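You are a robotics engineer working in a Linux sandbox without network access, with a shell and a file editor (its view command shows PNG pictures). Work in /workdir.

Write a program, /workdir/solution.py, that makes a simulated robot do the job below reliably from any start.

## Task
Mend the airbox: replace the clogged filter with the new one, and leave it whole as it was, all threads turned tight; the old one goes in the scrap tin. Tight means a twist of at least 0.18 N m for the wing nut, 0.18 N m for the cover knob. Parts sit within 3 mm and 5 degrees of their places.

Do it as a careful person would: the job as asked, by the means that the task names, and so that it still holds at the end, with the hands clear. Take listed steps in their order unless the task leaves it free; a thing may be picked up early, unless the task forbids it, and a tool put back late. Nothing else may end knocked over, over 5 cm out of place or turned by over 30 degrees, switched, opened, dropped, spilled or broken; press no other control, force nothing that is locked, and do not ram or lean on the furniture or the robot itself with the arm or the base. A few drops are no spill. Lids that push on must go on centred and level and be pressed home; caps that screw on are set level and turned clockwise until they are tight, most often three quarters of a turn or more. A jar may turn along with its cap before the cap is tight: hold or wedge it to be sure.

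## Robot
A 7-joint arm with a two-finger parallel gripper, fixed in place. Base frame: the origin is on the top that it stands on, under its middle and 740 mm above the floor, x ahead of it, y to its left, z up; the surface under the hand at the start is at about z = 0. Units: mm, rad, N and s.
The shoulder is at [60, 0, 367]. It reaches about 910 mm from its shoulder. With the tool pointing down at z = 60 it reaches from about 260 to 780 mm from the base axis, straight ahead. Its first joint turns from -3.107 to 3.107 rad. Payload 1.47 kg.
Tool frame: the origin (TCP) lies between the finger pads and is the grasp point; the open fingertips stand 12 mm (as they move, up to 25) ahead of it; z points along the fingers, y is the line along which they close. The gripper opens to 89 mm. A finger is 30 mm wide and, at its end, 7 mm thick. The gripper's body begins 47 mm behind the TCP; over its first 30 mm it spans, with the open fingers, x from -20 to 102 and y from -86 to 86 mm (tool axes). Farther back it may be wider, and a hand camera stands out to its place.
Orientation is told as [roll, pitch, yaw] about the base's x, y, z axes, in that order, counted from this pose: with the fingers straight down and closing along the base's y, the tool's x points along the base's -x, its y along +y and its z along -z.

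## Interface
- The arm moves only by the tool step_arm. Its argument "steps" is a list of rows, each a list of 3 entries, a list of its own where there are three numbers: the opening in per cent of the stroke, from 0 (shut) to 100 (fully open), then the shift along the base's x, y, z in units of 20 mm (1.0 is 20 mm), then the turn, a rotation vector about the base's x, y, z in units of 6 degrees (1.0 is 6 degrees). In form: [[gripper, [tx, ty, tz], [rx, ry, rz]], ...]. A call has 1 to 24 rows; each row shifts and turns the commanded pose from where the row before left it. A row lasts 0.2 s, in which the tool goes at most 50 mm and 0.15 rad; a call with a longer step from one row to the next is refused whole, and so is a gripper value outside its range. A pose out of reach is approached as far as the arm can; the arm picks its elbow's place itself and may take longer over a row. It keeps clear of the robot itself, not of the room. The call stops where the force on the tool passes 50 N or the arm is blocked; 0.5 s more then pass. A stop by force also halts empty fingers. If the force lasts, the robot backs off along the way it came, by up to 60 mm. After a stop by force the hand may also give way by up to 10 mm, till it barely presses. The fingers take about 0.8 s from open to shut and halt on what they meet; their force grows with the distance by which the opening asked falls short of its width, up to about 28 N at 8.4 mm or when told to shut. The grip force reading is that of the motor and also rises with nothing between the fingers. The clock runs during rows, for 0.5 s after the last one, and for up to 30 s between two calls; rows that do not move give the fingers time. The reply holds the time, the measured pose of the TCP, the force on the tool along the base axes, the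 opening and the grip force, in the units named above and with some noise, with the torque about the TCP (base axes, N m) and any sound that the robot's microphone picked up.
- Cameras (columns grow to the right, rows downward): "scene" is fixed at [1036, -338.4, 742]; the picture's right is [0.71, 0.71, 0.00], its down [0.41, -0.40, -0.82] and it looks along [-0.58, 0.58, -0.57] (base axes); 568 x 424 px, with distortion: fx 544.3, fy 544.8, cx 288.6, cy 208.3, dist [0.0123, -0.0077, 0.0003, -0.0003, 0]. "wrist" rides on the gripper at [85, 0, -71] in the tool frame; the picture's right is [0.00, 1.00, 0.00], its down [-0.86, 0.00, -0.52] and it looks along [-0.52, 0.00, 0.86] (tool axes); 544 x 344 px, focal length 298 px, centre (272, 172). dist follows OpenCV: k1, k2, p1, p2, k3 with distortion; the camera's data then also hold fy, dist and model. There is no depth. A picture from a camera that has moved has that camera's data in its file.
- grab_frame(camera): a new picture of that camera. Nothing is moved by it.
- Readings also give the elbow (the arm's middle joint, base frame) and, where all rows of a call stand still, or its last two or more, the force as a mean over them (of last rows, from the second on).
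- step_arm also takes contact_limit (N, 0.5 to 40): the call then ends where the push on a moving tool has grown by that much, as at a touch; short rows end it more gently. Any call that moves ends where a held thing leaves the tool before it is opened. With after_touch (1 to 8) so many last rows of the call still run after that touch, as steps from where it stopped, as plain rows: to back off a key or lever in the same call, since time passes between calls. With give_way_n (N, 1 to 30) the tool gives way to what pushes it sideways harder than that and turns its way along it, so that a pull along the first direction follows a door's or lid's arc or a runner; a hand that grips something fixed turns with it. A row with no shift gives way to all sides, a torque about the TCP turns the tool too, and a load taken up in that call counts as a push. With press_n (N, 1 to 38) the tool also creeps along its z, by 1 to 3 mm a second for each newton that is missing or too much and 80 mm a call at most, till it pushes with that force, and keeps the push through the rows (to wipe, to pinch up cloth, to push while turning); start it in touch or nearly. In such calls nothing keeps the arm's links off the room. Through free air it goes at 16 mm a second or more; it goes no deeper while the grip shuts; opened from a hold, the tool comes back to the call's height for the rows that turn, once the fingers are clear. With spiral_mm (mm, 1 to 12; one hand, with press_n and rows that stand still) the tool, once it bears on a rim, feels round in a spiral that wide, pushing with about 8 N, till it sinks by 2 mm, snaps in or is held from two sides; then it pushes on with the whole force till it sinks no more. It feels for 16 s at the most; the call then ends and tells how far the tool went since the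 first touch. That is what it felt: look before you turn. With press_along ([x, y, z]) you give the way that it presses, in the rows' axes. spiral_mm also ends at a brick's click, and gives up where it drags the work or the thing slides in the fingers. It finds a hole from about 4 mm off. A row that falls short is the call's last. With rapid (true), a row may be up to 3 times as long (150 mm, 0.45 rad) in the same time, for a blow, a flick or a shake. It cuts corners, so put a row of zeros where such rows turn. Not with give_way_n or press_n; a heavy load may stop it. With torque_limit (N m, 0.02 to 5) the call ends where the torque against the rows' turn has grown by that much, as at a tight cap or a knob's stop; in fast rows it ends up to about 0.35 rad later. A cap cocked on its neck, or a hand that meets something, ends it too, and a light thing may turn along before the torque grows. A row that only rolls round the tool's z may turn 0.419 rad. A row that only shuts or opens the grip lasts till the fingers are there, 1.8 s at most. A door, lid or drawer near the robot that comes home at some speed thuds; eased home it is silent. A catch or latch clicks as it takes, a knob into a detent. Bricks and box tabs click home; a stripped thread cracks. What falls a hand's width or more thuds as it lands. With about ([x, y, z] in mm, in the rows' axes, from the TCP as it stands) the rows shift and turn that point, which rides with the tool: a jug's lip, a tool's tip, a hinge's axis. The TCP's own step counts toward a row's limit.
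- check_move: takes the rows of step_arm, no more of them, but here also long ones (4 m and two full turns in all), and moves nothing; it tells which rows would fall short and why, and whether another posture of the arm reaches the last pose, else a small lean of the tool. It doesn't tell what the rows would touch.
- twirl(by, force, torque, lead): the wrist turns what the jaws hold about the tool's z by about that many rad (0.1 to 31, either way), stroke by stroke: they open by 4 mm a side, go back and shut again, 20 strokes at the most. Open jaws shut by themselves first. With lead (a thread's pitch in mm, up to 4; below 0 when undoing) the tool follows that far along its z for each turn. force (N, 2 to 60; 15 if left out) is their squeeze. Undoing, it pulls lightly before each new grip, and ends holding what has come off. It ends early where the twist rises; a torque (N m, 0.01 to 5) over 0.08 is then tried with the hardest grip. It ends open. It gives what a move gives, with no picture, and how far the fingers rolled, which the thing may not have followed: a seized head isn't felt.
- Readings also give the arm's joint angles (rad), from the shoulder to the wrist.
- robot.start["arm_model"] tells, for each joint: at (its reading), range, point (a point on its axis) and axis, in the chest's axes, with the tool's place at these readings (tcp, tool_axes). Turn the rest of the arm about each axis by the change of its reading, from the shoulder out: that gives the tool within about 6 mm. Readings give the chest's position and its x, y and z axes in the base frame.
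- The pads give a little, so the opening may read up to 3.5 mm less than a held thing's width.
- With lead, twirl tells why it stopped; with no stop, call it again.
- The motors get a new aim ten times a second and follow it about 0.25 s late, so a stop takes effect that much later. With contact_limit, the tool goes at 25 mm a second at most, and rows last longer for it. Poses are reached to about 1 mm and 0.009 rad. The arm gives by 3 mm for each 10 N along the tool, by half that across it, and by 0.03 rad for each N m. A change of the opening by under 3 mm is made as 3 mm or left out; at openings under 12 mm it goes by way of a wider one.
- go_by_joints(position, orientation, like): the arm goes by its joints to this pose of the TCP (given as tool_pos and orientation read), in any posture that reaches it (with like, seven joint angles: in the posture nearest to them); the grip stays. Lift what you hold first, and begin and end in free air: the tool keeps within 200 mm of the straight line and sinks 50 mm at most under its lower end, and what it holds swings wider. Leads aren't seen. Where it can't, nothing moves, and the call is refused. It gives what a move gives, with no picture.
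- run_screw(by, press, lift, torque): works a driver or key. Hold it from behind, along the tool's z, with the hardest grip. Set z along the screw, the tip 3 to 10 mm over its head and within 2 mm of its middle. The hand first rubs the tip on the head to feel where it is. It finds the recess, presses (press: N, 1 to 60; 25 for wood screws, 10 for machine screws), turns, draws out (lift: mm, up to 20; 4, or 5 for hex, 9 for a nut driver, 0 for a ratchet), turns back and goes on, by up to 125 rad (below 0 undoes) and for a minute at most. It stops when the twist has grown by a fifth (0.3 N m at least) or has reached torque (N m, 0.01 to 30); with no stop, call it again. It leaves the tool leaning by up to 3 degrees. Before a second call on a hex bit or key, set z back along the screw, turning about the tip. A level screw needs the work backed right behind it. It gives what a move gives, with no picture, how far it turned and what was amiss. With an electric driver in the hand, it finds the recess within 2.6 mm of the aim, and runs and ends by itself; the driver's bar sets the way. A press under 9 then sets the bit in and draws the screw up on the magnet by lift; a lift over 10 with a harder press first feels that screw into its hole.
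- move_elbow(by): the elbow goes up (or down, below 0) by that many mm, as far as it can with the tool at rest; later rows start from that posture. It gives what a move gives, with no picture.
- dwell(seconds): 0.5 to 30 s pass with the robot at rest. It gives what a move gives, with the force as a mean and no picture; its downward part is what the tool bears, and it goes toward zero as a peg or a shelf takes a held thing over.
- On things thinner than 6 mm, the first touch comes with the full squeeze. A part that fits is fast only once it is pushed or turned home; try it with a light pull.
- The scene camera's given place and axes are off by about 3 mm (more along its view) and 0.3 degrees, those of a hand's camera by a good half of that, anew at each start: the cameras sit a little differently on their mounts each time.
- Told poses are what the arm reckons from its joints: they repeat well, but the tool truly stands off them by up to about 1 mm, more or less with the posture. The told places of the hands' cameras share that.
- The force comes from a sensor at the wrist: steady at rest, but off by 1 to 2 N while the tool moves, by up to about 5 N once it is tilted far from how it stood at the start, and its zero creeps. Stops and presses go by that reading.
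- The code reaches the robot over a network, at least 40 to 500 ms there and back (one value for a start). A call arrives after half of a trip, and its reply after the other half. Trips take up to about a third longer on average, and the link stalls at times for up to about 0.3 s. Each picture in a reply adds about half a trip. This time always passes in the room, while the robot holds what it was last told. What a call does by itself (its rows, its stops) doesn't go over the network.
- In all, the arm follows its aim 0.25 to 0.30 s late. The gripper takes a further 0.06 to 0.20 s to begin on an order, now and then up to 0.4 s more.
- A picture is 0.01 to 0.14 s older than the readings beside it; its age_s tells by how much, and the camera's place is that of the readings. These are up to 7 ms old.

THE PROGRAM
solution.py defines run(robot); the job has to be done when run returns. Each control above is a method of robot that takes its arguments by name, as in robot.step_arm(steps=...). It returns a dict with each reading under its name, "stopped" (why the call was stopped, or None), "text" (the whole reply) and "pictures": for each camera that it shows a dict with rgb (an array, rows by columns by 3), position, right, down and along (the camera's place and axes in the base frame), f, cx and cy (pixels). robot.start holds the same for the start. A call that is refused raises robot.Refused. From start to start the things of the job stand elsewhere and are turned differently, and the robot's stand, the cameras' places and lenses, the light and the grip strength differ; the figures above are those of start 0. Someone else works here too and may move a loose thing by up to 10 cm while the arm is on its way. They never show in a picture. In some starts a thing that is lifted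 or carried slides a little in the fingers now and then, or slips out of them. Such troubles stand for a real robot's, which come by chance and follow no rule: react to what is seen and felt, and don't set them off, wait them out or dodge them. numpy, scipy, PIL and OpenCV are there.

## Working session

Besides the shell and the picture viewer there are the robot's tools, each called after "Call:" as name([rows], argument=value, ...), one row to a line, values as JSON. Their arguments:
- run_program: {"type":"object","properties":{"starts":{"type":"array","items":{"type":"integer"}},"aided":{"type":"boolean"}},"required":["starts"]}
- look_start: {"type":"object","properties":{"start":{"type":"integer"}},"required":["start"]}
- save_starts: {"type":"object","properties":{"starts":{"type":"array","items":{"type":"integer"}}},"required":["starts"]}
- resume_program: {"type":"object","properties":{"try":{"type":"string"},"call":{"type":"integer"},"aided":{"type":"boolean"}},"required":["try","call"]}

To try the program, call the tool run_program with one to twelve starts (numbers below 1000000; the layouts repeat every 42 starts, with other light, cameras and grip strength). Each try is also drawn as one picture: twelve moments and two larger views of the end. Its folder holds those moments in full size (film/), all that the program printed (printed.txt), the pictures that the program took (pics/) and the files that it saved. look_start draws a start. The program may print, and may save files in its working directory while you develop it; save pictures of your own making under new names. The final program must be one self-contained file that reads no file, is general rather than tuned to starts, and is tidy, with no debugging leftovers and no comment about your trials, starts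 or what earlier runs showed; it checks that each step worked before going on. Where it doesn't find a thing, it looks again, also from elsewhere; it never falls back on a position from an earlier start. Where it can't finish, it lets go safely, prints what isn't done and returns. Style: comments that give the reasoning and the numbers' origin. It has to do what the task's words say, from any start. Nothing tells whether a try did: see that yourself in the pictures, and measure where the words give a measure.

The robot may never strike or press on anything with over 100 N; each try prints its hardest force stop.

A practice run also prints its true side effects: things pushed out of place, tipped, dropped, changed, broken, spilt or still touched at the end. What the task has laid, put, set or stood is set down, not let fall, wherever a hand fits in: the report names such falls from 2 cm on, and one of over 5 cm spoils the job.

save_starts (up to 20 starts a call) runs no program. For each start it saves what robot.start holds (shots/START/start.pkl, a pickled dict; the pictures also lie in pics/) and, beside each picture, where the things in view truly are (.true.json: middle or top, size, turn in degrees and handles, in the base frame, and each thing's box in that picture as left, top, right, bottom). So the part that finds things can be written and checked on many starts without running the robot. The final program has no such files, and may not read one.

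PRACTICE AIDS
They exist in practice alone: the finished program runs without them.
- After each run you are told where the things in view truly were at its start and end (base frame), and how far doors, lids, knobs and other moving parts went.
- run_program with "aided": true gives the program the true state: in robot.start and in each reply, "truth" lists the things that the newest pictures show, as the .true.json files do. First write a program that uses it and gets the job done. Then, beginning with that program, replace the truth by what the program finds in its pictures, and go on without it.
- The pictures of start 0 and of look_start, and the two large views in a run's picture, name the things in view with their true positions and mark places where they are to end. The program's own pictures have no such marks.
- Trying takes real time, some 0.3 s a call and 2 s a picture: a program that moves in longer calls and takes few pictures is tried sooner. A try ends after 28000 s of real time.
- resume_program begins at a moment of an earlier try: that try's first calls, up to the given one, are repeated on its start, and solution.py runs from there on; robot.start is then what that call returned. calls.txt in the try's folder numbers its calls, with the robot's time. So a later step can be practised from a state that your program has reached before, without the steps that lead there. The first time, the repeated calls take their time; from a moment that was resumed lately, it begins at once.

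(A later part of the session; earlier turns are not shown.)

```bash
cd /workdir && cat src/10_head.py src/12_parts.py src/15_arm.py
```

```text
"""Replace the airbox's filter.

The airbox is a stack on one stud: filter, lid, wing nut, seal, cover, knob.
The parts come off from the top and are set down on free bench, the filters are
swapped, and the parts go back in reverse order. All lengths are in mm, in the
base frame, with the bench at z = 0.
"""
import math
from collections import namedtuple
from contextlib import contextmanager, suppress
from copy import copy
from functools import cached_property
from itertools import chain, islice, product

import cv2
import numpy as np
from scipy.optimize import least_squares
from scipy.spatial.transform import Rotation

PI = math.pi


class Trouble(Exception):
    """A step did not work and cannot be put right."""


class Setback(Exception):
    """A step did not work, and is worth another try."""


class Blocked(Setback):
    """The hand cannot get to a pose."""


class Slipped(Setback):
    """The held part has left the fingers."""


def unit(angle):
    return np.array([math.cos(angle), math.sin(angle)])


def at(xy, z):
    return np.array([xy[0], xy[1], z], float)


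def gap(a, b):
    """Distance between two places as seen from above."""
    return math.hypot(a[0] - b[0], a[1] - b[1])


def wrap(angle, period=2 * PI):
    return (angle + period / 2) % period - period / 2


def ramp(value, low, high):
    """0 at low, 1 at high, linear between them."""
    return np.clip((value - low) / (high - low), 0, 1)


# The parts, measured on the airbox. seat: height of the underside when in place.
# hold: height of the TCP over the underside, such that the fingertips reach well down the
# part and still clear what is under it. width: reading when held. opening: to pass over it.
# snag: the least height over its seat or thread at which it can lodge, on a rim, a spigot or the stud's end.
# sag: how much lower it may come to hang by sliding; a filter then also swings down round its wall.
Part = namedtuple("Part", "name radius height seat hold width opening snag sag", defaults=(18,))
KNOB = Part("cover knob", 18, 19, 169, 27.5, 33.6, 52, 4.5)
COVER = Part("cover", 72, 103, 66, 116.6, 40, 60, 3)
SEAL = Part("seal", 7.5, 12, 140, 27.5, 14.9, 34, 37)
NUT = Part("wing nut", 20, 19, 128, 28, 16.6, 53, 42)
LID = Part("filter lid", 60, 23, 105, 36.3, 34.1, 54, 7)
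OLD_FILTER = Part("clogged filter", 58, 46, 66, 46, 26.4, 42, 15, 38)
NEW_FILTER = OLD_FILTER._replace(name="new filter")

STUD_TOP, LID_TOP, SPIGOT_TOP = 179.5, 114.6, 81
TIN_HALF, TIN_RIM, TIN_FLOOR = 75, 28, 4


# ---------------------------------------------------------------- the arm

SHOULDER = np.array([60.0, 0.0, 367.0])
FINGERS_DOWN = np.diag([-1.0, 1.0, -1.0])
LEFT_LIMIT = 1.9  # rad of the first joint; beyond it the arm meets the post on its stand
STROKE = 0.89  # mm of opening for each per cent


class Pose(namedtuple("Pose", "tcp yaw pitch", defaults=(0.0,))):
    """A pose of the tool. Pitch is about the line of closing and lifts the camera's side.

    Yaw is not wrapped, so that it also tells how far the wrist is wound.
    """

    @property
    def turn(self):
        return Rotation.from_euler("yz", [self.pitch, self.yaw])

    @property
    def axes(self):
        return self.turn.as_matrix() @ FINGERS_DOWN

    def at_height(self, z):
        return self._replace(tcp=at(self.tcp, z))

    def towards(self, other, share):
        return Pose(*(a + share * (b - a) for a, b in zip(self, other)))


def yaw_for(xy, roll):
    """The yaw at which the last joint reads `roll`; at 0 the camera is on the far side of the hand."""
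    return math.atan2(xy[1] - SHOULDER[1], xy[0] - SHOULDER[0]) - PI - roll


def wound(xy, yaw):
    """The same yaw, wound so as to be nearest the middle of the last joint's range, and kept within 2.8 rad of it."""
    return yaw_for(xy, np.clip(wrap(yaw_for(xy, yaw)), -2.8, 2.8))


def posture(pose):
    """With the elbow straight up: the seven joint angles, the sixth joint's place and the forearm's direction.

    The sizes are those of robot.start["arm_model"]: upper arm 298 and forearm 351, their axes
    0.18 and 0.22 rad off those lines; the sixth joint 247 behind the TCP and 76 aside.
    """
    x, y, z = pose.axes.T
    ahead, bend = at(-unit(yaw_for(pose.tcp, 0)), 0), 1
    for _ in range(4):
        aside = ahead - (ahead @ z) * z
        wrist = pose.tcp - 247 * z - math.copysign(76, bend) * aside / np.linalg.norm(aside) - SHOULDER
        span, swing = np.linalg.norm(wrist), math.atan2(wrist[1], wrist[0])
        rise = math.asin(wrist[2] / span)
        up, down = (math.acos(np.clip((span ** 2 + a ** 2 - b ** 2) / (2 * a * span), -1, 1))
                    for a, b in ((298, 351), (351, 298)))
        lean, dip = PI / 2 - rise - up - 0.18, rise - down - 0.22
        ahead = at(unit(swing) * math.cos(dip), math.sin(dip))
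        bend = z @ at(unit(swing) * math.sin(dip), -math.cos(dip))
    nominal = yaw_for(pose.tcp, pose.yaw)
    joints = [swing, lean, 0, PI / 2 - lean - dip, math.atan2(z[:2] @ unit(swing + PI / 2), bend),
              math.acos(ahead @ z), nominal + wrap(-math.atan2(ahead @ y, ahead @ x) - nominal)]
    return np.array(joints), wrist + SHOULDER, ahead


def ease(pose):
    """How far a pose is from the arm's limits: 1 is ample, below 0 is unusable."""
    joints, wrist, _ = posture(pose)
    span = np.linalg.norm(wrist - SHOULDER)
    # The hand must stay bent down from the forearm: where the two line up, the wrist flips over.
    bend = math.sin(joints[5]) * math.cos(joints[4])
    return min((646 - span) / 25, (span - 150) / 40, (bend - 0.05) / 0.2, (2.9 - abs(joints[6])) / 0.3,
               (LEFT_LIMIT - joints[0]) / 0.2, 1)


class Arm:
    """Moves the tool between poses, and keeps track of what has been commanded."""

    def __init__(self, robot):
        self.robot, self.reading = robot, robot.start
        self.grip = float(np.clip(self.width / STROKE, 0, 100))
        self.held = None  # (part, grip)
        self.call("move_elbow", by=200)
        self.adopt()

    def call(self, control, **arguments):
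        """Use one of the robot's controls; returns why it was stopped, if it was."""
        self.reading = getattr(self.robot, control)(**arguments)
        stopped = self.reading["stopped"]
        # Calls that press do not tell of a loss, but the fingers then close on the stud or on nothing.
        if "left the tool" in (stopped or "") or (self.held and self.width < self.held[0].width / 2):
            self.held = None
            self.adopt()
            raise Slipped("it slipped out of the fingers")
        return stopped

    @property
    def tcp(self):
        return np.array(self.reading["tool_pos"], float)

    @property
    def turn(self):
        return Rotation.from_euler("xyz", self.reading["orientation"])

    @property
    def axes(self):
        return self.turn.as_matrix() @ FINGERS_DOWN

    @property
    def width(self):
        return self.reading["width"]

    def adopt(self):
        """Take the measured pose for the commanded one, after a call that left that open."""
        near = yaw_for(self.tcp, self.reading["joint angles"][6])
        _, pitch, yaw = self.reading["orientation"]
        self.pose, self.aim_turn = Pose(self.tcp, near + wrap(yaw - near), pitch), self.turn

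    def send(self, rows, **options):
        rows = [[self.grip, (shift / 20).tolist(), (np.degrees(turn) / 6).tolist()] for shift, turn in rows]
        for i in range(0, len(rows), 24):
            stopped = self.call("step_arm", steps=rows[i:i + 24], **options)
            if stopped:
                return stopped
        return None

    def rest(self, rows=1, **options):
        return self.send([(np.zeros(3), np.zeros(3))] * rows, **options)

    def open_to(self, width):
        self.grip = min(width / STROKE, 100)
        self.rest()

    def rows_to(self, goal, step):
        """Rows for a straight move, each within the limits of 50 mm and 0.15 rad."""
        way = goal.tcp - self.pose.tcp
        swing = abs(goal.yaw - self.pose.yaw) + abs(goal.pitch - self.pose.pitch)
        n = max(1, math.ceil(np.linalg.norm(way) / step), math.ceil(swing / 0.13))
        # Any tilt that is left over from a contact is taken out along the way.
        left = (self.aim_turn * self.pose.turn.inv()).as_rotvec()
        n = max(n, math.ceil(np.linalg.norm(left) / 0.015))
        turns = [Rotation.from_rotvec(left * (1 - i / n)) * self.pose.towards(goal, i / n).turn for i in range(n + 1)]
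        return [(way / n, (b * a.inv()).as_rotvec()) for a, b in zip(turns, turns[1:])]

    def move(self, goal, step=45):
        """Go through free air, and make sure of arriving."""
        for _ in range(4):
            stopped = self.send(self.rows_to(goal, step))
            if stopped:
                self.adopt()
                raise Trouble(f"the arm was stopped: {stopped}")
            self.pose, self.aim_turn = goal, goal.turn
            if self.settled():
                return
            self.adopt()
            # Twice what the force reading may be off by.
            if np.linalg.norm(self.reading["contact_force"]) > 10:
                raise Blocked("the hand has met something")
        raise Blocked("the arm cannot reach a pose that it needs")

    def settled(self):
        """Is the tool where it was sent? Poses are reached to about 1 mm and 0.009 rad."""
        for waits in (1, 0):
            miss, twist = self.tcp - self.pose.tcp, (self.turn * self.aim_turn.inv()).as_rotvec()
            if np.linalg.norm(miss) < 1.6 and np.linalg.norm(twist) < 0.016:
                # Each miss is mostly chance, so only a share of it is put down to the bookkeeping.
                self.pose = self.pose._replace(tcp=self.pose.tcp + 0.3 * miss)
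                self.aim_turn = Rotation.from_rotvec(0.3 * twist) * self.aim_turn
                return True
            if waits:
                self.rest(2)
        return False

    def feel(self, z, step=5, limit=4):
        """Go straight up or down to a height, or until something is touched; True at a touch."""
        goal = self.pose.at_height(z)
        stopped = self.send(self.rows_to(goal, step), contact_limit=limit)
        self.pose, self.aim_turn = goal, goal.turn
        if stopped or abs(self.tcp[2] - z) > 1.6:
            self.pose = goal.at_height(self.tcp[2])
        return bool(stopped)

    def spiral(self):
        """Let a part that bears on a rim feel its way in."""
        self.rest(2, press_n=8, spiral_mm=4, press_along=[0, 0, -1])
        self.adopt()

    def tidy_elbow(self):
        """Turning the hand lets the elbow wander aside, towards the joints' limits; bring it back up.

        By joints, and at most 0.4 rad at a time, so that the tool strays by no more than 6 mm.
        """
        for _ in range(5):
            joints = np.array(self.reading["joint angles"])
            if abs(joints[2]) < 0.3:
                return
            like = joints + min(1, 0.4 / abs(joints[2])) * (posture(self.pose)[0] - joints)
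            try:
                stopped = self.call("go_by_joints", position=self.tcp.tolist(),
                                    orientation=list(self.reading["orientation"]), like=like.tolist())
            except self.robot.Refused:
                return
            self.adopt()
            if stopped:
                raise Trouble(f"the arm was stopped: {stopped}")

    def fly(self, goal):
        """A long move through free air, in legs that are too short for the elbow to go far astray."""
        start = self.pose
        legs = math.ceil(len(self.rows_to(goal, 45)) / 8)
        for leg in range(1, legs + 1):
            # A held part goes at 0.15 m/s, so that it is not thrown far if it slips.
            self.move(start.towards(goal, leg / legs), step=30 if self.held else 45)
            self.tidy_elbow()

    def roll(self, angle, step=0.39, **options):
        """Turn about the upright tool's own axis, which may go at 0.419 rad a row."""
        n = math.ceil(abs(angle) / step)
        stopped = self.send([(np.zeros(3), np.array([0, 0, angle / n]))] * n, **options)
        if stopped:
            near = yaw_for(self.tcp, self.reading["joint angles"][6])
            angle = near + wrap(self.reading["orientation"][2] - near) - self.pose.yaw
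        self.pose = self.pose._replace(yaw=self.pose.yaw + angle)
        self.aim_turn = Rotation.from_rotvec([0, 0, angle]) * self.aim_turn
        return stopped
```

```bash
cd /workdir && cat src/20_view.py src/30_find.py src/35_fallen.py
```

```text
# ---------------------------------------------------------------- pictures

def finger_reach(width):
    """How far the fingertips stand ahead of the TCP at an opening.

    The fingers swing on 55 mm links, which gives the stated 12 mm when open
    and 25 mm when nearly shut.
    """
    return math.sqrt(55 ** 2 - (width / 2 - 8.9) ** 2) - 30


class Plan:
    """A square, level patch of the room on a grid: rows run along y, columns along x.

    With `turn`, these are the axes of a tilted frame.
    """

    def __init__(self, centre, half, step, turn=None):
        self.centre, self.step, self.turn = np.array(centre[:2], float), step, turn
        self.n = int(round(half / step))
        line = np.arange(-self.n, self.n + 1) * step
        self.x, self.y = np.meshgrid(self.centre[0] + line, self.centre[1] + line)

    def points(self, z):
        points = np.dstack([self.x, self.y, np.full_like(self.x, z)])
        return points if self.turn is None else points @ self.turn.as_matrix().T

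    def distance(self, xy):
        return np.hypot(self.x - xy[0], self.y - xy[1])

    def best(self, score):
        """Place and value of a map's highest cell."""
        i = np.unravel_index(np.argmax(score), score.shape)
        return np.array([self.x[i], self.y[i]]), float(score[i])

    def ring(self, radius, width):
        """Weights round a circle, adding up to 1, and the direction of each from the middle."""
        patch = Plan((0, 0), radius + 2.5 * width, self.step)
        weights = np.exp(-0.5 * ((patch.distance((0, 0)) - radius) / width) ** 2)
        return weights / weights.sum(), np.arctan2(patch.y, patch.x)


class View:
    """One picture with its camera.

    `mount` corrects the told pose of the camera: a shift and a rotation vector,
    both in the camera's own axes. `hand` is (TCP, tool axes, opening) for the
    wrist camera, so that the fingers can be masked out. `wood` is the colour of
    the bench, if that is known.
    """

    def __init__(self, picture, mount=np.zeros(6), hand=None, wood=None):
        self.picture, self.hand, self.wood = picture, hand, wood
        self.rgb = np.asarray(picture["rgb"], np.float32)
        told = np.array([picture[k] for k in ("right", "down", "along")], float)
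        self.origin = np.array(picture["position"], float) + mount[:3] @ told
        self.axes = Rotation.from_rotvec(mount[3:]).as_matrix() @ told
        self.clear = np.ones(self.rgb.shape[:2], np.float32)
        if hand is not None:
            self.mask_fingers(*hand)

    def corrected(self, mount, wood=None):
        return View(self.picture, mount, self.hand, wood)

    def mask_fingers(self, tcp, axes, width):
        tip = finger_reach(width)
        # Two boxes a side, 1.5 mm oversize: the pad, and the wider link behind it.
        for side in (-1, 1):
            for thick, front, back in ((9, tip + 1.5, -20), (16, tip - 12, -30), (44, tip - 38, -45)):
                self.mask([tcp + axes @ [x, side * y, z] for x in (-16.5, 16.5)
                           for y in (width / 2 - 1, width / 2 + thick) for z in (front, back)])

    def mask(self, corners):
        """Leave out what lies behind the convex body with these corners."""
        u, v = self.project(np.array(corners))
        hull = cv2.convexHull(np.round(np.c_[u, v]).astype(np.int32))
        cv2.fillConvexPoly(self.clear, hull, 0)

    def project(self, points):
        p = self.picture
        c = (points - self.origin) @ self.axes.T
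        depth = np.maximum(c[..., 2], 1)
        x, y = np.clip(c[..., 0] / depth, -3, 3), np.clip(c[..., 1] / depth, -3, 3)
        if p.get("dist") is not None:
            k1, k2, p1, p2, k3 = p["dist"]
            rr = np.minimum(x * x + y * y, 1.5)
            k = 1 + rr * (k1 + rr * (k2 + rr * k3))
            x, y = (x * k + 2 * p1 * x * y + p2 * (rr + 2 * x * x),
                    y * k + 2 * p2 * x * y + p1 * (rr + 2 * y * y))
        return p["cx"] - 0.5 + p["f"] * x, p["cy"] - 0.5 + p.get("fy", p["f"]) * y

    def sample(self, points, image=None):
        """The picture's (or a like-sized map's) values at a 2-D array of points, and which are seen."""
        u, v = (a.astype(np.float32) for a in self.project(points))
        values = cv2.remap(self.rgb if image is None else image, u, v, cv2.INTER_LINEAR,
                           borderMode=cv2.BORDER_REPLICATE)
        return values, cv2.remap(self.clear, u, v, cv2.INTER_LINEAR) > 0.99

    @cached_property
    def logs(self):
        """Logarithms of red and of the ratios green to red and blue to red."""
        r, g, b = np.log(cv2.GaussianBlur(self.rgb, (0, 0), 0.8) + 4).transpose(2, 0, 1)
        return np.dstack([r, g - r, b - r])

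    @cached_property
    def tone(self):
        """The same, less those of bare bench, which takes out exposure and colour cast."""
        return self.logs - (wood_colour([self]) if self.wood is None else self.wood)

    @cached_property
    def shades(self):
        """Three measures that are 0 for wood.

        Hue is above 0 for yellow, below for red and 0 for greys; black is high for dark
        greys, but not for shadows, which keep the wood's colour.
        """
        red, green, blue = self.tone.transpose(2, 0, 1)
        return {"light": red.copy(), "hue": green - 0.35 * blue, "black": blue - 0.6 * red}


def wood_colour(views):
    """Wood fills most of any wide view, and is the one large surface with far less blue than red."""
    pixels = np.concatenate([v.logs[v.clear > 0] for v in views])
    wood = (pixels[:, 2] < -0.5) & (abs(pixels[:, 1] + 0.38) < 0.28)
    return np.median(pixels[wood] if wood.sum() > 500 else pixels, axis=0)


# ---------------------------------------------------------------- finding things

# Seen from above, the parts are level circles: (radius, height), the hole first.
CIRCLES = {KNOB: [(3.2, 19)], COVER: [(3.5, 103), (19.7, 103)], SEAL: [(3.2, 12), (7.3, 12)],
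           NUT: [(4, 12), (8.3, 12)], LID: [(4.1, 23), (60.3, 9)],
           OLD_FILTER: [(35, 46), (58, 46)], NEW_FILTER: [(35, 46), (58, 46)]}
# Shades along other circles: (radius, height, shade, a value that fails, a value that passes).
TINTS = {KNOB: [(12, 19, "light", -0.25, -0.5), (27, 0, "light", -0.9, -0.6), (9, 19, "hue", 0.25, 0.12)],
         COVER: [(12, 103, "light", -0.2, -0.45), (40, 88, "light", -0.2, -0.45)],
         SEAL: [(5.3, 12, "hue", -0.12, -0.3)],
         NUT: [(6, 12, "hue", 0.02, 0.1)],
         LID: [(40, 9, "light", -0.9, -0.6)],
         OLD_FILTER: [(46, 46, "light", -0.05, -0.25)],
         NEW_FILTER: [(46, 46, "hue", -0.1, -0.22), (46, 46, "light", -0.75, -0.45)]}


def convolve(image, kernel):
    return cv2.filter2D(np.float32(image), -1, np.float32(kernel), borderType=cv2.BORDER_CONSTANT)


def edge_map(view, plan, z, knee=0.06):
    """The edges on a level plane as complex numbers, and which places are seen.

    An edge's direction is doubled, so that it counts whichever side is the darker.
    Edges steeper than `knee`, in tone for each mm, count about fully.
    """
    tone, seen = view.sample(plan.points(z), view.logs)
    seen = cv2.erode(np.uint8(seen), np.ones((3, 3)))
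    slope = (cv2.Sobel(tone, cv2.CV_32F, 1, 0) + 1j * cv2.Sobel(tone, cv2.CV_32F, 0, 1)) / (8 * plan.step)
    edge = (slope ** 2).sum(axis=2)
    return edge * seen / (abs(edge) + knee ** 2), seen


def outline_map(edge, seen, weights, normal):
    """For each place, the share of an outline round it that lies on edges running its way."""
    along = convolve(edge.real, weights * np.cos(2 * normal)) + convolve(edge.imag, weights * np.sin(2 * normal))
    return along / np.maximum(convolve(seen, weights), 0.5)


def rim_map(view, plan, radius, z, knee=0.06):
    return outline_map(*edge_map(view, plan, z, knee), *plan.ring(radius, max(0.5, 0.7 * plan.step)))


def tint_map(view, plan, radius, z, shade, fails, passes):
    """For each place, how well a circle round it has a shade."""
    tone, seen = view.sample(plan.points(z), view.shades[shade])
    weights, _ = plan.ring(radius, plan.step)
    return convolve(ramp(tone, fails, passes) * seen, weights) / np.maximum(convolve(seen, weights), 0.5)


def hole_map(view, plan, radius, z):
    """For each place, how much darker it is than the darkest side of a circle just outside the radius."""
    red, seen = view.sample(plan.points(z), view.shades["light"])
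    weights, angle = plan.ring(radius + 2, 0.7)
    sides = [weights * np.maximum(np.cos(angle - k * PI / 3) - 0.5, 0) for k in range(6)]
    around = np.min([convolve(red, side / side.sum()) for side in sides], axis=0)
    return (around - convolve(red, plan.ring(0, radius / 2.5)[0])) * (convolve(seen, weights) > 0.99)


def part_scores(view, plan, part, floor=0):
    """How well each place fits a part that stands upright on a floor, from 0 to 1."""
    score = 1
    for radius, z in CIRCLES[part]:
        score = score * ramp(rim_map(view, plan, radius, floor + z), 0.15, 0.65)
        if radius < 5:
            score = score * ramp(hole_map(view, plan, radius, floor + z), 0.2, 0.7)
    for radius, z, *shade in TINTS[part]:
        score = score * ramp(tint_map(view, plan, radius, floor + z, *shade), 0.3, 0.8)
    return score


def centre_of(view, part, xy, floor, reach=3):
    """The middle of a part that is within reach of xy, to a fraction of a mm, and how well it fits."""
    plan = Plan(xy, CIRCLES[part][-1][0] + reach + 3, 0.4)
    fit = np.mean([rim_map(view, plan, radius, floor + z, 0.15) for radius, z in CIRCLES[part]], axis=0)
    fit *= plan.distance(xy) < reach
    weights = np.maximum(fit - 0.9 * fit.max(), 0) + 1e-12
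    return np.array([np.average(line, weights=weights) for line in (plan.x, plan.y)]), float(fit.max())


def wing_scores(view, xy, floor):
    """For each degree of yaw, how much brass lies where the nut's wings then would."""
    yaws = np.radians(np.arange(180))
    ways = np.c_[np.cos(yaws), np.sin(yaws), 0 * yaws]
    hue, seen = view.sample(np.array([at(xy, floor + z) + side * radius * ways for side in (-1, 1)
                                      for radius, z in ((12, 12), (14, 14), (16, 15), (18, 17))]), view.shades["hue"])
    brass = (ramp(hue, 0.03, 0.2) * seen).mean(axis=0)
    return np.mean([np.roll(brass, k) for k in range(-4, 5)], axis=0)


def find_tin(views, plan, empty=True):
    """How well the scrap tin fits at best, and its block: a square rim, round a yellow label while it is empty."""
    edge, seen = (sum(maps) for maps in zip(*(edge_map(view, plan, TIN_RIM, 0.03) for view in views)))
    label = np.max([tint_map(view, plan, 10, TIN_FLOOR, "hue", 0.08, 0.2) for view in views], axis=0)
    patch, fits = Plan((0, 0), 1.5 * TIN_HALF, plan.step), []
    for yaw in np.radians(np.arange(0, 90, 2)):
        u, v = (abs(patch.points(0)[..., :2] @ unit(yaw + side)) for side in (0, PI / 2))
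        # The rim is straight but for the last 15 mm of each side.
        weights = np.exp(-0.5 * ((np.maximum(u, v) - TIN_HALF) / 1.5) ** 2) * (np.minimum(u, v) < TIN_HALF - 15)
        fit = outline_map(edge, seen, weights / weights.sum(), yaw + (v > u) * PI / 2)
        xy, score = plan.best(fit * (0.5 + 0.5 * ramp(label, 0.1, 0.4)) if empty else fit)
        fits.append((score, Block(xy, 0, TIN_RIM, (TIN_HALF, TIN_HALF), yaw)))
    return max(fits, key=lambda fit: fit[0])


def airbox_scores(view, plan):
    """How well each place fits the closed airbox: a dark drum with lighter things round it."""
    red = view.shades["light"]
    away = np.arctan2(plan.y - view.origin[1], plan.x - view.origin[0])
    steep = np.arctan2(view.origin[2] - 140, plan.distance(view.origin))

    def tone(radius, angle, z):
        return view.sample(np.dstack([plan.x + radius * np.cos(away + angle),
                                      plan.y + radius * np.sin(away + angle), z + 0 * away]), red)

    def mean(values):
        count = sum(seen for _, seen in values)
        return sum(v * seen for v, seen in values) / np.maximum(count, 0.8 * len(values))

    inside = [tone(r, a, z) for z in (80, 135) for r in (30, 60) for a in np.arange(8) * PI / 4]
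    # The outline: both flanks, and the far half of the shoulder (radius 20, 50 mm from the axis).
    pairs = [[tone(70 + d, a, z) for d in (-8, 8)] for a in (-PI / 2, PI / 2) for z in (85, 105, 125)]
    for a in np.linspace(-PI / 2, PI / 2, 9):
        lean = np.arctan2(np.sin(steep), np.cos(steep) * math.cos(a))
        pairs.append([tone(50 + r * np.sin(lean), a, 137 + r * np.cos(lean)) for r in (12, 28)])
    dark = mean([(ramp(v, -0.2, -0.6), seen) for v, seen in inside])
    edge = mean([(ramp(o - i, 0.05, 0.45), si & so) for (i, si), (o, so) in pairs])
    return dark ** 2 * edge


def calibrate(views, axis):
    """The airbox's axis and the error of the camera's mount, from the knob's socket as seen from all sides.

    The nearest views come first. The axis comes out in the arm's own reckoning, which is what
    the moves need. Returns None if the socket is not there.
    """
    (radius, height), = CIRCLES[KNOB]
    top, sightings, reach = KNOB.seat + height, [], 30
    for view in views:
        plan = Plan(axis, reach + 8, 0.5)
        xy, depth = plan.best(hole_map(view, plan, radius, top) * (plan.distance(axis) < reach))
        xy, fit = centre_of(view, KNOB, xy, KNOB.seat)
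        if depth > 0.3 and fit > 0.5:
            sightings.append((view, view.project(at(xy, top))))
            axis, reach = xy, 10

    def misfit(x):
        # Each term is scaled by its scatter: 0.4 px, 2 mm and 0.003 rad for the mount, 0.5 mm in height.
        pixels = [np.subtract(view.corrected(x[:6]).project(x[6:]), seen) for view, seen in sightings]
        return np.r_[np.ravel(pixels) / 0.4, x[:3] / 2, x[3:6] / 0.003, (x[8] - top) / 0.5]

    if len(sightings) >= 4:
        fit = least_squares(misfit, np.r_[np.zeros(6), axis, top], loss="soft_l1", f_scale=2)
        if np.median(abs(fit.fun)) < 2:
            return fit.x[6:8], fit.x[:6]
    return None


# ---------------------------------------------------------------- fallen parts

def drum(radius, *heights):
    return np.array([at(radius * unit(k * PI / 8), z) for k in range(16) for z in heights])


BOSS = 11  # radius of the boss under the knob
WING = np.array([(x, y, z) for x in (-1.5, 1.5)
                 for y, z in ((8, 2), (12, 2), (19, 8), (20, 16), (18, 19), (13.5, 18), (8, 11))])
# The small parts topple when they fall. pieces: convex bodies that make up the part.
# rests: the ways in which it can lie, as (spin about its axis, tilt). colour: as in TINTS.
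Shape = namedtuple("Shape", "pieces rests colour")
SHAPES = {KNOB: Shape([drum(BOSS, 0, 5), drum(15.5, 5, 19)], [(0, PI / 2)], ("black", 0.5, 0.9)),
          SEAL: Shape([drum(7.5, 0, 12)], [(0, PI / 2)], ("hue", -0.12, -0.3)),
          NUT: Shape([drum(8.3, 0, 12), WING, WING * [1, -1, 1]],
                     [(0, 0), (-0.44, PI / 2), (0.44, PI / 2), (0, 2.32), (0, PI)], ("hue", 0.05, 0.18))}
Lie = namedtuple("Lie", "xy floor tilt azimuth")  # the part's top leans towards the azimuth


def colour_map(view, plan, part, z):
    """How much each place on a level plane has a small part's colour, and which places are seen."""
    shade, fails, passes = SHAPES[part].colour
    tone, seen = view.sample(plan.points(z), view.shades[shade])
    return ramp(tone, fails, passes) * seen, seen


def blob_scores(view, plan, part, floor):
    """For each place, how far it is a patch of a small part's colour that stands alone."""
    colour, _ = colour_map(view, plan, part, floor + part.height / 2)
    inside, around = (convolve(colour, plan.ring(*ring)[0]) for ring in ((0, 4), (part.radius + 14, 2)))
    return inside * ramp(around, 0.6, 0.1)


def lie_of(views, part, xy, floor):
    """How a small part near xy lies, from pictures taken all round it; None if it is not there."""
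    plan = Plan(xy, 60, 1)
    near = plan.distance(xy) < 25
    place, score = plan.best(np.mean([part_scores(view, plan, part, floor) for view in views], axis=0) * near)
    if score > 0.5:
        # Upside down the knob shows a hole too, but with the boss's rim round it: 0.5 or more against 0.2.
        boss = np.median([rim_map(view, plan, BOSS, floor + part.height) for view in views], axis=0)
        return Lie(place, floor, PI * (part is KNOB and boss[plan.distance(place) < 2].max() > 0.35), 0)
    # On the bench other brass things reach 0.68; on the airbox there are none.
    fit, lie = silhouette_fit(views, part, plan, floor)
    return lie if fit > (0.5 if floor else 0.7) else None


def silhouette_fit(views, part, plan, floor):
    """The lie near a plan's middle whose silhouettes overlap most with the part's colour, and by how much."""
    xy, patch, z = plan.centre, Plan((0, 0), part.radius + 12, 1), floor + part.height / 2
    colours = [colour_map(view, plan, part, z) for view in views]
    area = sum(convolve(colour, patch.distance((0, 0)) < patch.n) for colour, _ in colours)
    fits = []
    for (spin, tilt), azimuth in product(SHAPES[part].rests, np.arange(36) * PI / 18):
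        turn = Rotation.from_euler("zyz", [spin, tilt, azimuth])
        pieces = [turn.apply(piece - [0, 0, part.height / 2]) for piece in SHAPES[part].pieces]
        middle = at(xy, floor - np.vstack(pieces)[:, 2].min())
        both, either = 0, area + 1
        for view, (colour, seen) in zip(views, colours):
            silhouette = np.zeros(patch.x.shape, np.uint8)
            for piece in pieces:
                rays = piece + middle - view.origin
                cells = (view.origin + rays * (z - view.origin[2]) / rays[:, 2:])[:, :2] - xy + patch.n
                cv2.fillConvexPoly(silhouette, cv2.convexHull(np.int32(np.round(16 * cells))), 1, shift=4)
            both, either = both + convolve(colour, silhouette), either + convolve(seen, silhouette)
        place, score = plan.best(2 * both / either * (plan.distance(xy) < 25))
        fits.append((score, Lie(place, floor, tilt, azimuth)))
    return max(fits, key=lambda fit: fit[0])
```

```bash
cd /workdir && cat src/40_room.py src/50_scout.py
```

```text
# ---------------------------------------------------------------- free space

def outside(a, b):
    """Distance from a corner, given the distances beyond its two faces; below 0 inside."""
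    return np.hypot(np.maximum(a, 0), np.maximum(b, 0)) + np.minimum(np.maximum(a, b), 0)


class Block(namedtuple("Block", "xy radius top half yaw", defaults=((0, 0), 0.0))):
    """An upright block with rounded corners; with no half sides it is a cylinder."""

    def distance(self, points):
        offset = points[..., :2] - self.xy
        return outside(abs(offset @ unit(self.yaw)) - self.half[0],
                       abs(offset @ unit(self.yaw + PI / 2)) - self.half[1]) - self.radius


STAND = Block((0, 40), 0, 100, (140, 185))  # the plate that the robot stands on, taken generously
AIRBOX = ["airbox", "stud"]  # its two blocks: the wide drum, and the stud with the small parts on it
BENCH_RADIUS = 430  # farther from the airbox, wooden walls cannot be told from the bench


def hand_balls(width):
    """The hand as balls (x, y, z, radius) in the tool's axes, from the robot's description."""
    balls = [(80, 0, -75, 28), (0, 0, -110, 48), (0, 0, -175, 55), (0, 0, -247, 65)]
    for side in (-1, 1):
        balls += [(x, side * (width / 2 + 3), finger_reach(width) - 6, 6) for x in (-9, 9)]
        balls += [(0, side * (width / 2 + 20), -22, 20), (0, side * 55, -75, 32)]
    return np.array(balls, float)


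def bare_bench(view):
    """A map of the pixels that show bare bench: wide, wood-coloured patches with no sharp edge."""
    tone = cv2.GaussianBlur(view.tone, (0, 0), 1)
    slope = np.hypot(cv2.Sobel(tone, cv2.CV_32F, 1, 0), cv2.Sobel(tone, cv2.CV_32F, 0, 1)) / 8
    # The grain changes by up to half as much from pixel to pixel.
    smooth = (slope < [0.05, 0.025, 0.04]).all(axis=2)
    red, green, blue = tone.transpose(2, 0, 1)
    # Sheen makes wood nearly as pale as paper; so a patch is judged by its median as well.
    maybe = smooth & (view.clear > 0) & (red > -1.1) & (abs(green) < 0.28) & (abs(blue + 0.1) < 0.48)
    count, labels, stats, _ = cv2.connectedComponentsWithStats(
        cv2.morphologyEx(maybe.astype(np.uint8), cv2.MORPH_OPEN, np.ones((5, 5))), connectivity=4)
    bare = np.zeros(labels.shape, np.uint8)
    for i in range(1, count):
        if stats[i, cv2.CC_STAT_AREA] > 1500 and np.median(blue[labels == i]) < 0.17:
            bare[labels == i] = 1
    # Growing by two pixels gives back what the edges' blur took, and closes specks.
    return cv2.dilate(bare, np.ones((5, 5))).astype(np.float32)


class Room:
    """What is in the way: known things as blocks, and all else that was not seen to be bare bench."""

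    def __init__(self, axis, views, blocks):
        self.axis, self.plan = axis, Plan(axis, BENCH_RADIUS + 120, 4)
        self.blocks = {"stand": STAND, **blocks}
        self.barred = []  # poses to which the hand did not get
        free = np.zeros(self.plan.x.shape, bool)
        for view in views:
            bare, seen = view.sample(self.plan.points(0), bare_bench(view))
            free |= seen & (bare > 0.9)
        # Bench is seen past a narrow thing from one side or another. Those that could be
        # taken for one of the small parts are marked by their colour.
        for part in SHAPES:
            colour, seen = (sum(maps) for maps in zip(*(colour_map(view, self.plan, part, 8) for view in views)))
            free &= cv2.dilate(np.uint8(colour > 0.6 * seen), np.ones((5, 5))) == 0
        # Known things may go away, so their places count as bench, shadows included.
        for block in blocks.values():
            free |= block.distance(self.plan.points(0)) < 30
        far = self.plan.distance(axis) > BENCH_RADIUS
        # Of other things only the outline is known. Narrow ones are taken to be low, and those
        # over 45 mm across to be as tall as the leaflet, but for the stand's deep shadow.
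        other = ~free & ~far & (STAND.distance(self.plan.points(0)) > 75)
        disc = cv2.getStructuringElement(cv2.MORPH_ELLIPSE, (11, 11))
        wide = cv2.morphologyEx(other.astype(np.uint8), cv2.MORPH_OPEN, disc) > 0
        self.unknown = [(self.distance_map(~free), 25), (self.distance_map(wide | far), 270)]

    def distance_map(self, taken):
        outside, inside = (cv2.distanceTransform(m.astype(np.uint8), cv2.DIST_L2, 5) for m in (~taken, taken))
        return (outside - inside) * self.plan.step

    def clearance(self, points, ignore=()):
        """Distance of points from the nearest thing."""
        cell = np.round((points[..., :2] - self.plan.centre) / self.plan.step).astype(int) + self.plan.n
        cell = np.clip(cell, 0, 2 * self.plan.n)
        things = [(side[cell[..., 1], cell[..., 0]], top) for side, top in self.unknown if "unknown" not in ignore]
        things += [(b.distance(points), b.top) for name, b in self.blocks.items() if name not in ignore]
        return np.min([outside(side, points[..., 2] - top) for side, top in things], axis=0)

    def hand_clearance(self, pose, width, ignore=()):
        balls = hand_balls(width)
        centres = pose.tcp[..., None, :] + balls[:, :3] @ pose.axes.T
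        return (self.clearance(centres, ignore) - balls[:, 3]).min(axis=-1)

    def merit(self, pose, width, ignore=()):
        """How good a pose is, as mm of room for hand and forearm; 35 is as good as any."""
        bars = sum(np.linalg.norm(p.tcp - pose.tcp) < 20 and (p.turn * pose.turn.inv()).magnitude() < 0.6
                   for p in self.barred)
        _, wrist, ahead = posture(pose)
        arm = self.clearance(wrist - np.outer([0, 70, 140], ahead)).min() - 55
        return min(self.hand_clearance(pose, width, ignore), arm, 70 * ease(pose) - 20, 35) - 40 * bars

    def place(self, part, xy):
        self.blocks[part.name] = Block(xy, part.radius, part.height)

    def stack_up(self, parts):
        """Note which parts are on the airbox."""
        top = max([SPIGOT_TOP] + [part.seat + part.height for part in parts if part.radius > NUT.radius])
        self.blocks["airbox"] = self.blocks["airbox"]._replace(top=top)

    def free_spot(self, part):
        """The best place for a part to wait: how much room it has there, and where it is."""
        spots = Plan(self.axis, BENCH_RADIUS, 10).points(0).reshape(-1, 3)
        floor = self.clearance(spots, [part.name]) - part.radius
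        spots, floor = spots[floor >= min(5, floor.max())], floor[floor >= min(5, floor.max())]
        hand = np.sort([self.hand_clearance(Pose(spots + [0, 0, part.hold], yaw), part.opening, [part.name])
                        for yaw in np.arange(12) * PI / 6], axis=0)[-5]
        # On the way there the hand's body is higher than the leaflet; the part and the fingers' links must pass it.
        way = np.min([self.clearance(at(self.axis, 200) + t * (spots - at(self.axis, 0)), AIRBOX)
                      for t in (0.4, 0.6, 0.8, 1)], axis=0) - max(part.radius, 60)
        radii = np.arange(250, 801, 10)
        easy = [min(ease(Pose(at(SHOULDER[:2] + [r, 0], z + part.hold), -PI)) for z in (0, STUD_TOP + 15))
                for r in radii]
        easy = np.interp(np.linalg.norm(spots[:, :2] - SHOULDER[:2], axis=1), radii, easy, -1, -1)
        swing = LEFT_LIMIT - np.arctan2(spots[:, 1], spots[:, 0] - SHOULDER[0])
        room = np.min([floor, 1.5 * hand, 3 * way, 90 * easy - 15, 150 * swing], axis=0)
        # Room counts up to 35 mm; beyond that, nearer the airbox is better, being farther from the bench's edge.
        best = np.argmax(room.clip(max=35) - 0.08 * np.linalg.norm(spots[:, :2] - self.axis, axis=1))
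        return room[best], spots[best, :2]

    def share_out(self, orders):
        """Spots for all parts, chosen in the first of the orders that leaves each 22 mm of room, else in the best."""
        plans = []
        for order in orders:
            trial, spots, least = copy(self), {}, 22
            trial.blocks = dict(self.blocks)
            for part in order:
                room, spots[part] = trial.free_spot(part)
                trial.place(part, spots[part])
                least = min(least, room)
            plans.append((least, spots))
        least, spots = max(plans, key=lambda plan: plan[0])
        if least < 0:
            raise Trouble("there is no room on the bench for the parts")
        return spots

    def room_to_pitch(self, part, pitch):
        """A pose on free bench with the hand pitched, and room to get there from upright; None if there is none."""
        spots = Plan(self.axis, BENCH_RADIUS, 20).points(0).reshape(-1, 3)
        floor = self.clearance(spots, [part.name])
        places, floor, options = spots[floor > 30] + [0, 0, 26], floor[floor > 30], []
        for yaw in np.arange(24) * PI / 12:
            rooms = np.minimum(self.hand_clearance(Pose(places, yaw, pitch), part.opening, [part.name]), floor / 2)
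            options += [(room, Pose(tcp, wound(tcp, yaw), pitch)) for tcp, room in zip(places, rooms) if room > 0]
        for _, pose in sorted(options, key=lambda option: -option[0]):
            upright = pose._replace(pitch=0).at_height(STUD_TOP + 45)
            way = [pose] + [pose.at_height(80).towards(upright, t) for t in (0, 0.25, 0.5, 1)]
            if all(ease(p) > 0.3 and self.merit(p, part.opening, [part.name]) > 0 for p in way):
                return pose
        return None


# ---------------------------------------------------------------- moving about and looking

TRAVEL_Z = 240  # empty fingers pass 25 mm over the closed airbox
ABOVE_ALL = 300  # and here over the leaflet, which is 265 mm high
FOUND = 0.45  # of a score of 1; other things with a hole stay under this once they are marked down


class Grip(namedtuple("Grip", "side pitch")):
    """A way to hold a part: by its middle, or a filter by its wall, which is at 43.3 mm to one side."""

    def pose(self, xy, z, yaw):
        # The pads' patch of contact, 9.5 mm ahead of the TCP, is to lie at the wall's mid line.
        offset = 9.5 * math.sin(self.pitch) * unit(yaw) + self.side * 43.3 * unit(yaw + PI / 2)
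        return Pose(at(xy + offset, z), yaw, self.pitch)

    def poses(self, xy, z, yaw=0.0, period=PI / 12):
        """All poses within the wrist's range whose yaw is `yaw` and a whole number of periods."""
        middle = yaw_for(xy, 0)
        count = int(PI / period) + 1
        yaws = middle + wrap(yaw - middle, period) + period * np.arange(-count, count + 1)
        return [self.pose(xy, z, y) for y in yaws if abs(y - middle) < 2.8]


UPRIGHT = Grip(0, 0.0)


def within_reach(xy, far=650):
    """The nearest place over which the upright hand can turn freely, high up."""
    way = xy - SHOULDER[:2]
    return SHOULDER[:2] + way * np.clip(np.linalg.norm(way), 320, far) / np.linalg.norm(way)


class Scout:
    """Takes the hand's camera about the room, and finds things with it."""

    def __init__(self, robot):
        self.scene, self.arm = View(robot.start["pictures"]["scene"]), Arm(robot)
        self.mount, self.wood = np.zeros(6), None
        self.axis = self.room = None

    def travel(self, pose, z=TRAVEL_Z):
        """Go up, and across until over a pose."""
        arm = self.arm
        if arm.pose.tcp[2] < z - 2:
            arm.move(arm.pose.at_height(z))
        if not pose.pitch and abs(arm.pose.pitch) < 0.02:
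            turn = yaw_for(arm.pose.tcp, yaw_for(pose.tcp, pose.yaw)) - arm.pose.yaw
            if abs(turn) > 0.8:
                arm.roll(turn)
                arm.tidy_elbow()
        arm.fly(pose.at_height(z))

    def best_pose(self, poses, width, ignore):
        """The pose with most room, also for the way down to it; of equals, the least turn from here."""
        def score(pose):
            merit = min(self.room.merit(p, width, ignore) for p in (pose, pose.at_height(TRAVEL_Z)))
            return merit - 2 * abs(pose.yaw - self.arm.pose.yaw)
        return max(poses, key=score)

    def look(self):
        """A picture from the hand, after a row of rest, since it may be 0.14 s older than its pose."""
        arm = self.arm
        arm.rest()
        picture = arm.robot.grab_frame(camera="wrist")["pictures"]["wrist"]
        return View(picture, self.mount, (arm.tcp, arm.axes, arm.width), self.wood)

    def look_at(self, xy):
        """A picture of a place from travelling height, and from short of it: the camera sees little behind itself."""
        poses = [Pose(at(within_reach(xy - 50 * unit(p.yaw)), TRAVEL_Z), p.yaw) for p in UPRIGHT.poses(xy, TRAVEL_Z)]
        self.travel(self.best_pose([p for p in poses if (xy - p.tcp[:2]) @ unit(p.yaw) > 30], 89, []))
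        self.arm.open_to(89)
        return self.look()

    def look_round(self, xy, z):
        """Four pictures from over a place, a quarter turn apart."""
        arm = self.arm
        way = math.copysign(1, arm.reading["joint angles"][6])
        self.travel(Pose(at(xy, z), yaw_for(xy, way * 0.75 * PI)), max(z, ABOVE_ALL))
        arm.move(arm.pose.at_height(z))
        views = [self.look()]
        for _ in range(3):
            arm.roll(way * PI / 2)
            views.append(self.look())
        return views

    def look_closely(self, xy, floor):
        """Pictures of a place from three sides, each from as low as there is room for the hand."""
        centre, views = within_reach(xy, 700), []
        for roll in sorted((-2, 0, 2), reverse=self.arm.reading["joint angles"][6] > 0):
            high = Pose(at(centre, max(TRAVEL_Z, floor + 80)), yaw_for(centre, roll))
            self.travel(high, high.tcp[2])
            self.arm.open_to(89)
            # The camera's axis meets the tool's 69 mm ahead of the TCP.
            lower = map(high.at_height, np.arange(floor + 80, high.tcp[2], 40))
            self.arm.move(next((pose for pose in lower if self.room.merit(pose, 89) > 10), high))
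            views.append(self.look())
        return views

    def viewpoints(self, xy):
        """Ever wider looks for something that should be at xy: (views, the patch to search)."""
        if self.room:
            yield [self.look_at(xy)], (xy, 190)
        for centre in [xy] + [self.axis + 150 * unit(k * PI / 2) for k in range(4)]:
            yield self.look_round(within_reach(centre), ABOVE_ALL), (centre, 340)

    def survey(self):
        """Find the airbox, then the new filter, the tin and the free bench around it."""
        self.arm.open_to(89)
        for guess in self.airbox_guesses():
            high = self.look_round(within_reach(guess, 600), 400)
            self.wood = wood_colour(high)
            plan = Plan(guess, 120, 4)
            guess, score = plan.best(np.mean([airbox_scores(v.corrected(self.mount, self.wood), plan) for v in high], axis=0))
            found = score > 0.3 and calibrate(self.look_round(guess, TRAVEL_Z) + high, guess)
            if found:
                break
        else:
            raise Trouble("the airbox was not found")
        self.axis, self.mount = found
        high = [view.corrected(self.mount, self.wood) for view in high]
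        first = [(high, (self.axis, BENCH_RADIUS))]
        xy = self.search_part(NEW_FILTER, chain(first, self.viewpoints(self.axis)))
        if xy is None:
            raise Trouble("the new filter was not found")
        tin = self.search_tin(chain(first, self.viewpoints(self.axis)))
        self.room = Room(self.axis, high, {"airbox": Block(self.axis, 78, COVER.seat + COVER.height),
                                           "stud": Block(self.axis, NUT.radius, KNOB.seat + KNOB.height),
                                           NEW_FILTER.name: Block(xy, NEW_FILTER.radius, NEW_FILTER.height),
                                           "tin": tin})

    def airbox_guesses(self):
        """Places that look like the airbox. The scene camera suggests where the hand's camera looks first."""
        plan = Plan(SHOULDER, 800, 10)
        bearing = np.arctan2(plan.y, plan.x - SHOULDER[0])
        reach = (plan.distance(SHOULDER) > 250) & (abs(bearing) < LEFT_LIMIT)
        hint = (airbox_scores(self.scene, plan) + 0.01) * reach
        while hint.any():
            towards = bearing.flat[np.argmax(hint)]
            # Swing round on a circle well inside the room's walls, with the camera facing outwards.
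            now = math.atan2(self.arm.tcp[1], self.arm.tcp[0] - SHOULDER[0])
            for angle in np.linspace(now, min(towards, 1.6), math.ceil(abs(towards - now) / 0.7) + 1)[1:]:
                xy = SHOULDER[:2] + 380 * unit(angle)
                self.arm.fly(Pose(at(xy, 400), yaw_for(xy, math.copysign(2.5, self.arm.reading["joint angles"][6]))))
            score = airbox_scores(self.look(), plan) * reach
            guess, best = plan.best((score + hint) * (score > 0.35))
            if best:
                yield guess
            hint *= abs(bearing - towards) > 0.4

    def search_part(self, part, looks):
        """Where a part stands on the bench, from the first of the looks that shows it."""
        for views, patch in looks:
            plan = Plan(*patch, 1 if part.radius < 50 else 1.5)
            score = np.max([part_scores(view, plan, part) for view in views], axis=0)
            if self.room:
                score *= np.where(self.room.clearance(plan.points(0), [part.name]) > 0, 1, 0.6)
            xy, best = plan.best(score)
            if best > FOUND:
                return xy
        return None

    def search_fallen(self, part):
        """How a small part lies, by a close look at each lone patch of its colour."""
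        # The nut and the seal are carried over the lid, and may also lodge on the stud's end.
        perches, tried = () if part is KNOB else ((STUD_TOP - 7, 10), (LID_TOP, LID.radius)), []
        for views, patch in self.viewpoints(self.room.blocks[part.name].xy):
            plan = Plan(*patch, 1)
            floors = [(0, self.room.clearance(plan.points(0), [part.name]) > 0)]
            for floor, allowed in floors + [(z, plan.distance(self.axis) < radius) for z, radius in perches]:
                score = allowed * np.max([scores(view, plan, part, floor) for view in views
                                          for scores in (blob_scores, part_scores)], axis=0)
                for xy in (xy for xy, z in tried if z == floor):
                    score *= plan.distance(xy) > 20
                xy, best = plan.best(score)
                lie = best > FOUND and lie_of(self.look_closely(xy, floor), part, xy, floor)
                if lie:
                    return lie
                tried += [(xy, floor)] * (best > FOUND)
        return None

    @staticmethod
    def search_tin(looks):
        for views, patch in looks:
            score, tin = find_tin(views, Plan(*patch, 2))
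            if score > 0.55:
                return tin
        raise Trouble("the scrap tin was not found")

    def wings_on_stud(self):
        """The yaw of the nut's wings, from two sides, as the seal and the stud may hide one."""
        pose = self.best_pose(UPRIGHT.poses(self.axis, STUD_TOP + 33), 89, AIRBOX)
        self.travel(pose)
        self.arm.open_to(89)
        self.arm.move(pose)
        scores = wing_scores(self.look(), self.axis, NUT.seat)
        self.arm.roll(math.copysign(PI / 2, self.arm.reading["joint angles"][6]))
        return math.radians(np.argmax(scores + wing_scores(self.look(), self.axis, NUT.seat)))
```

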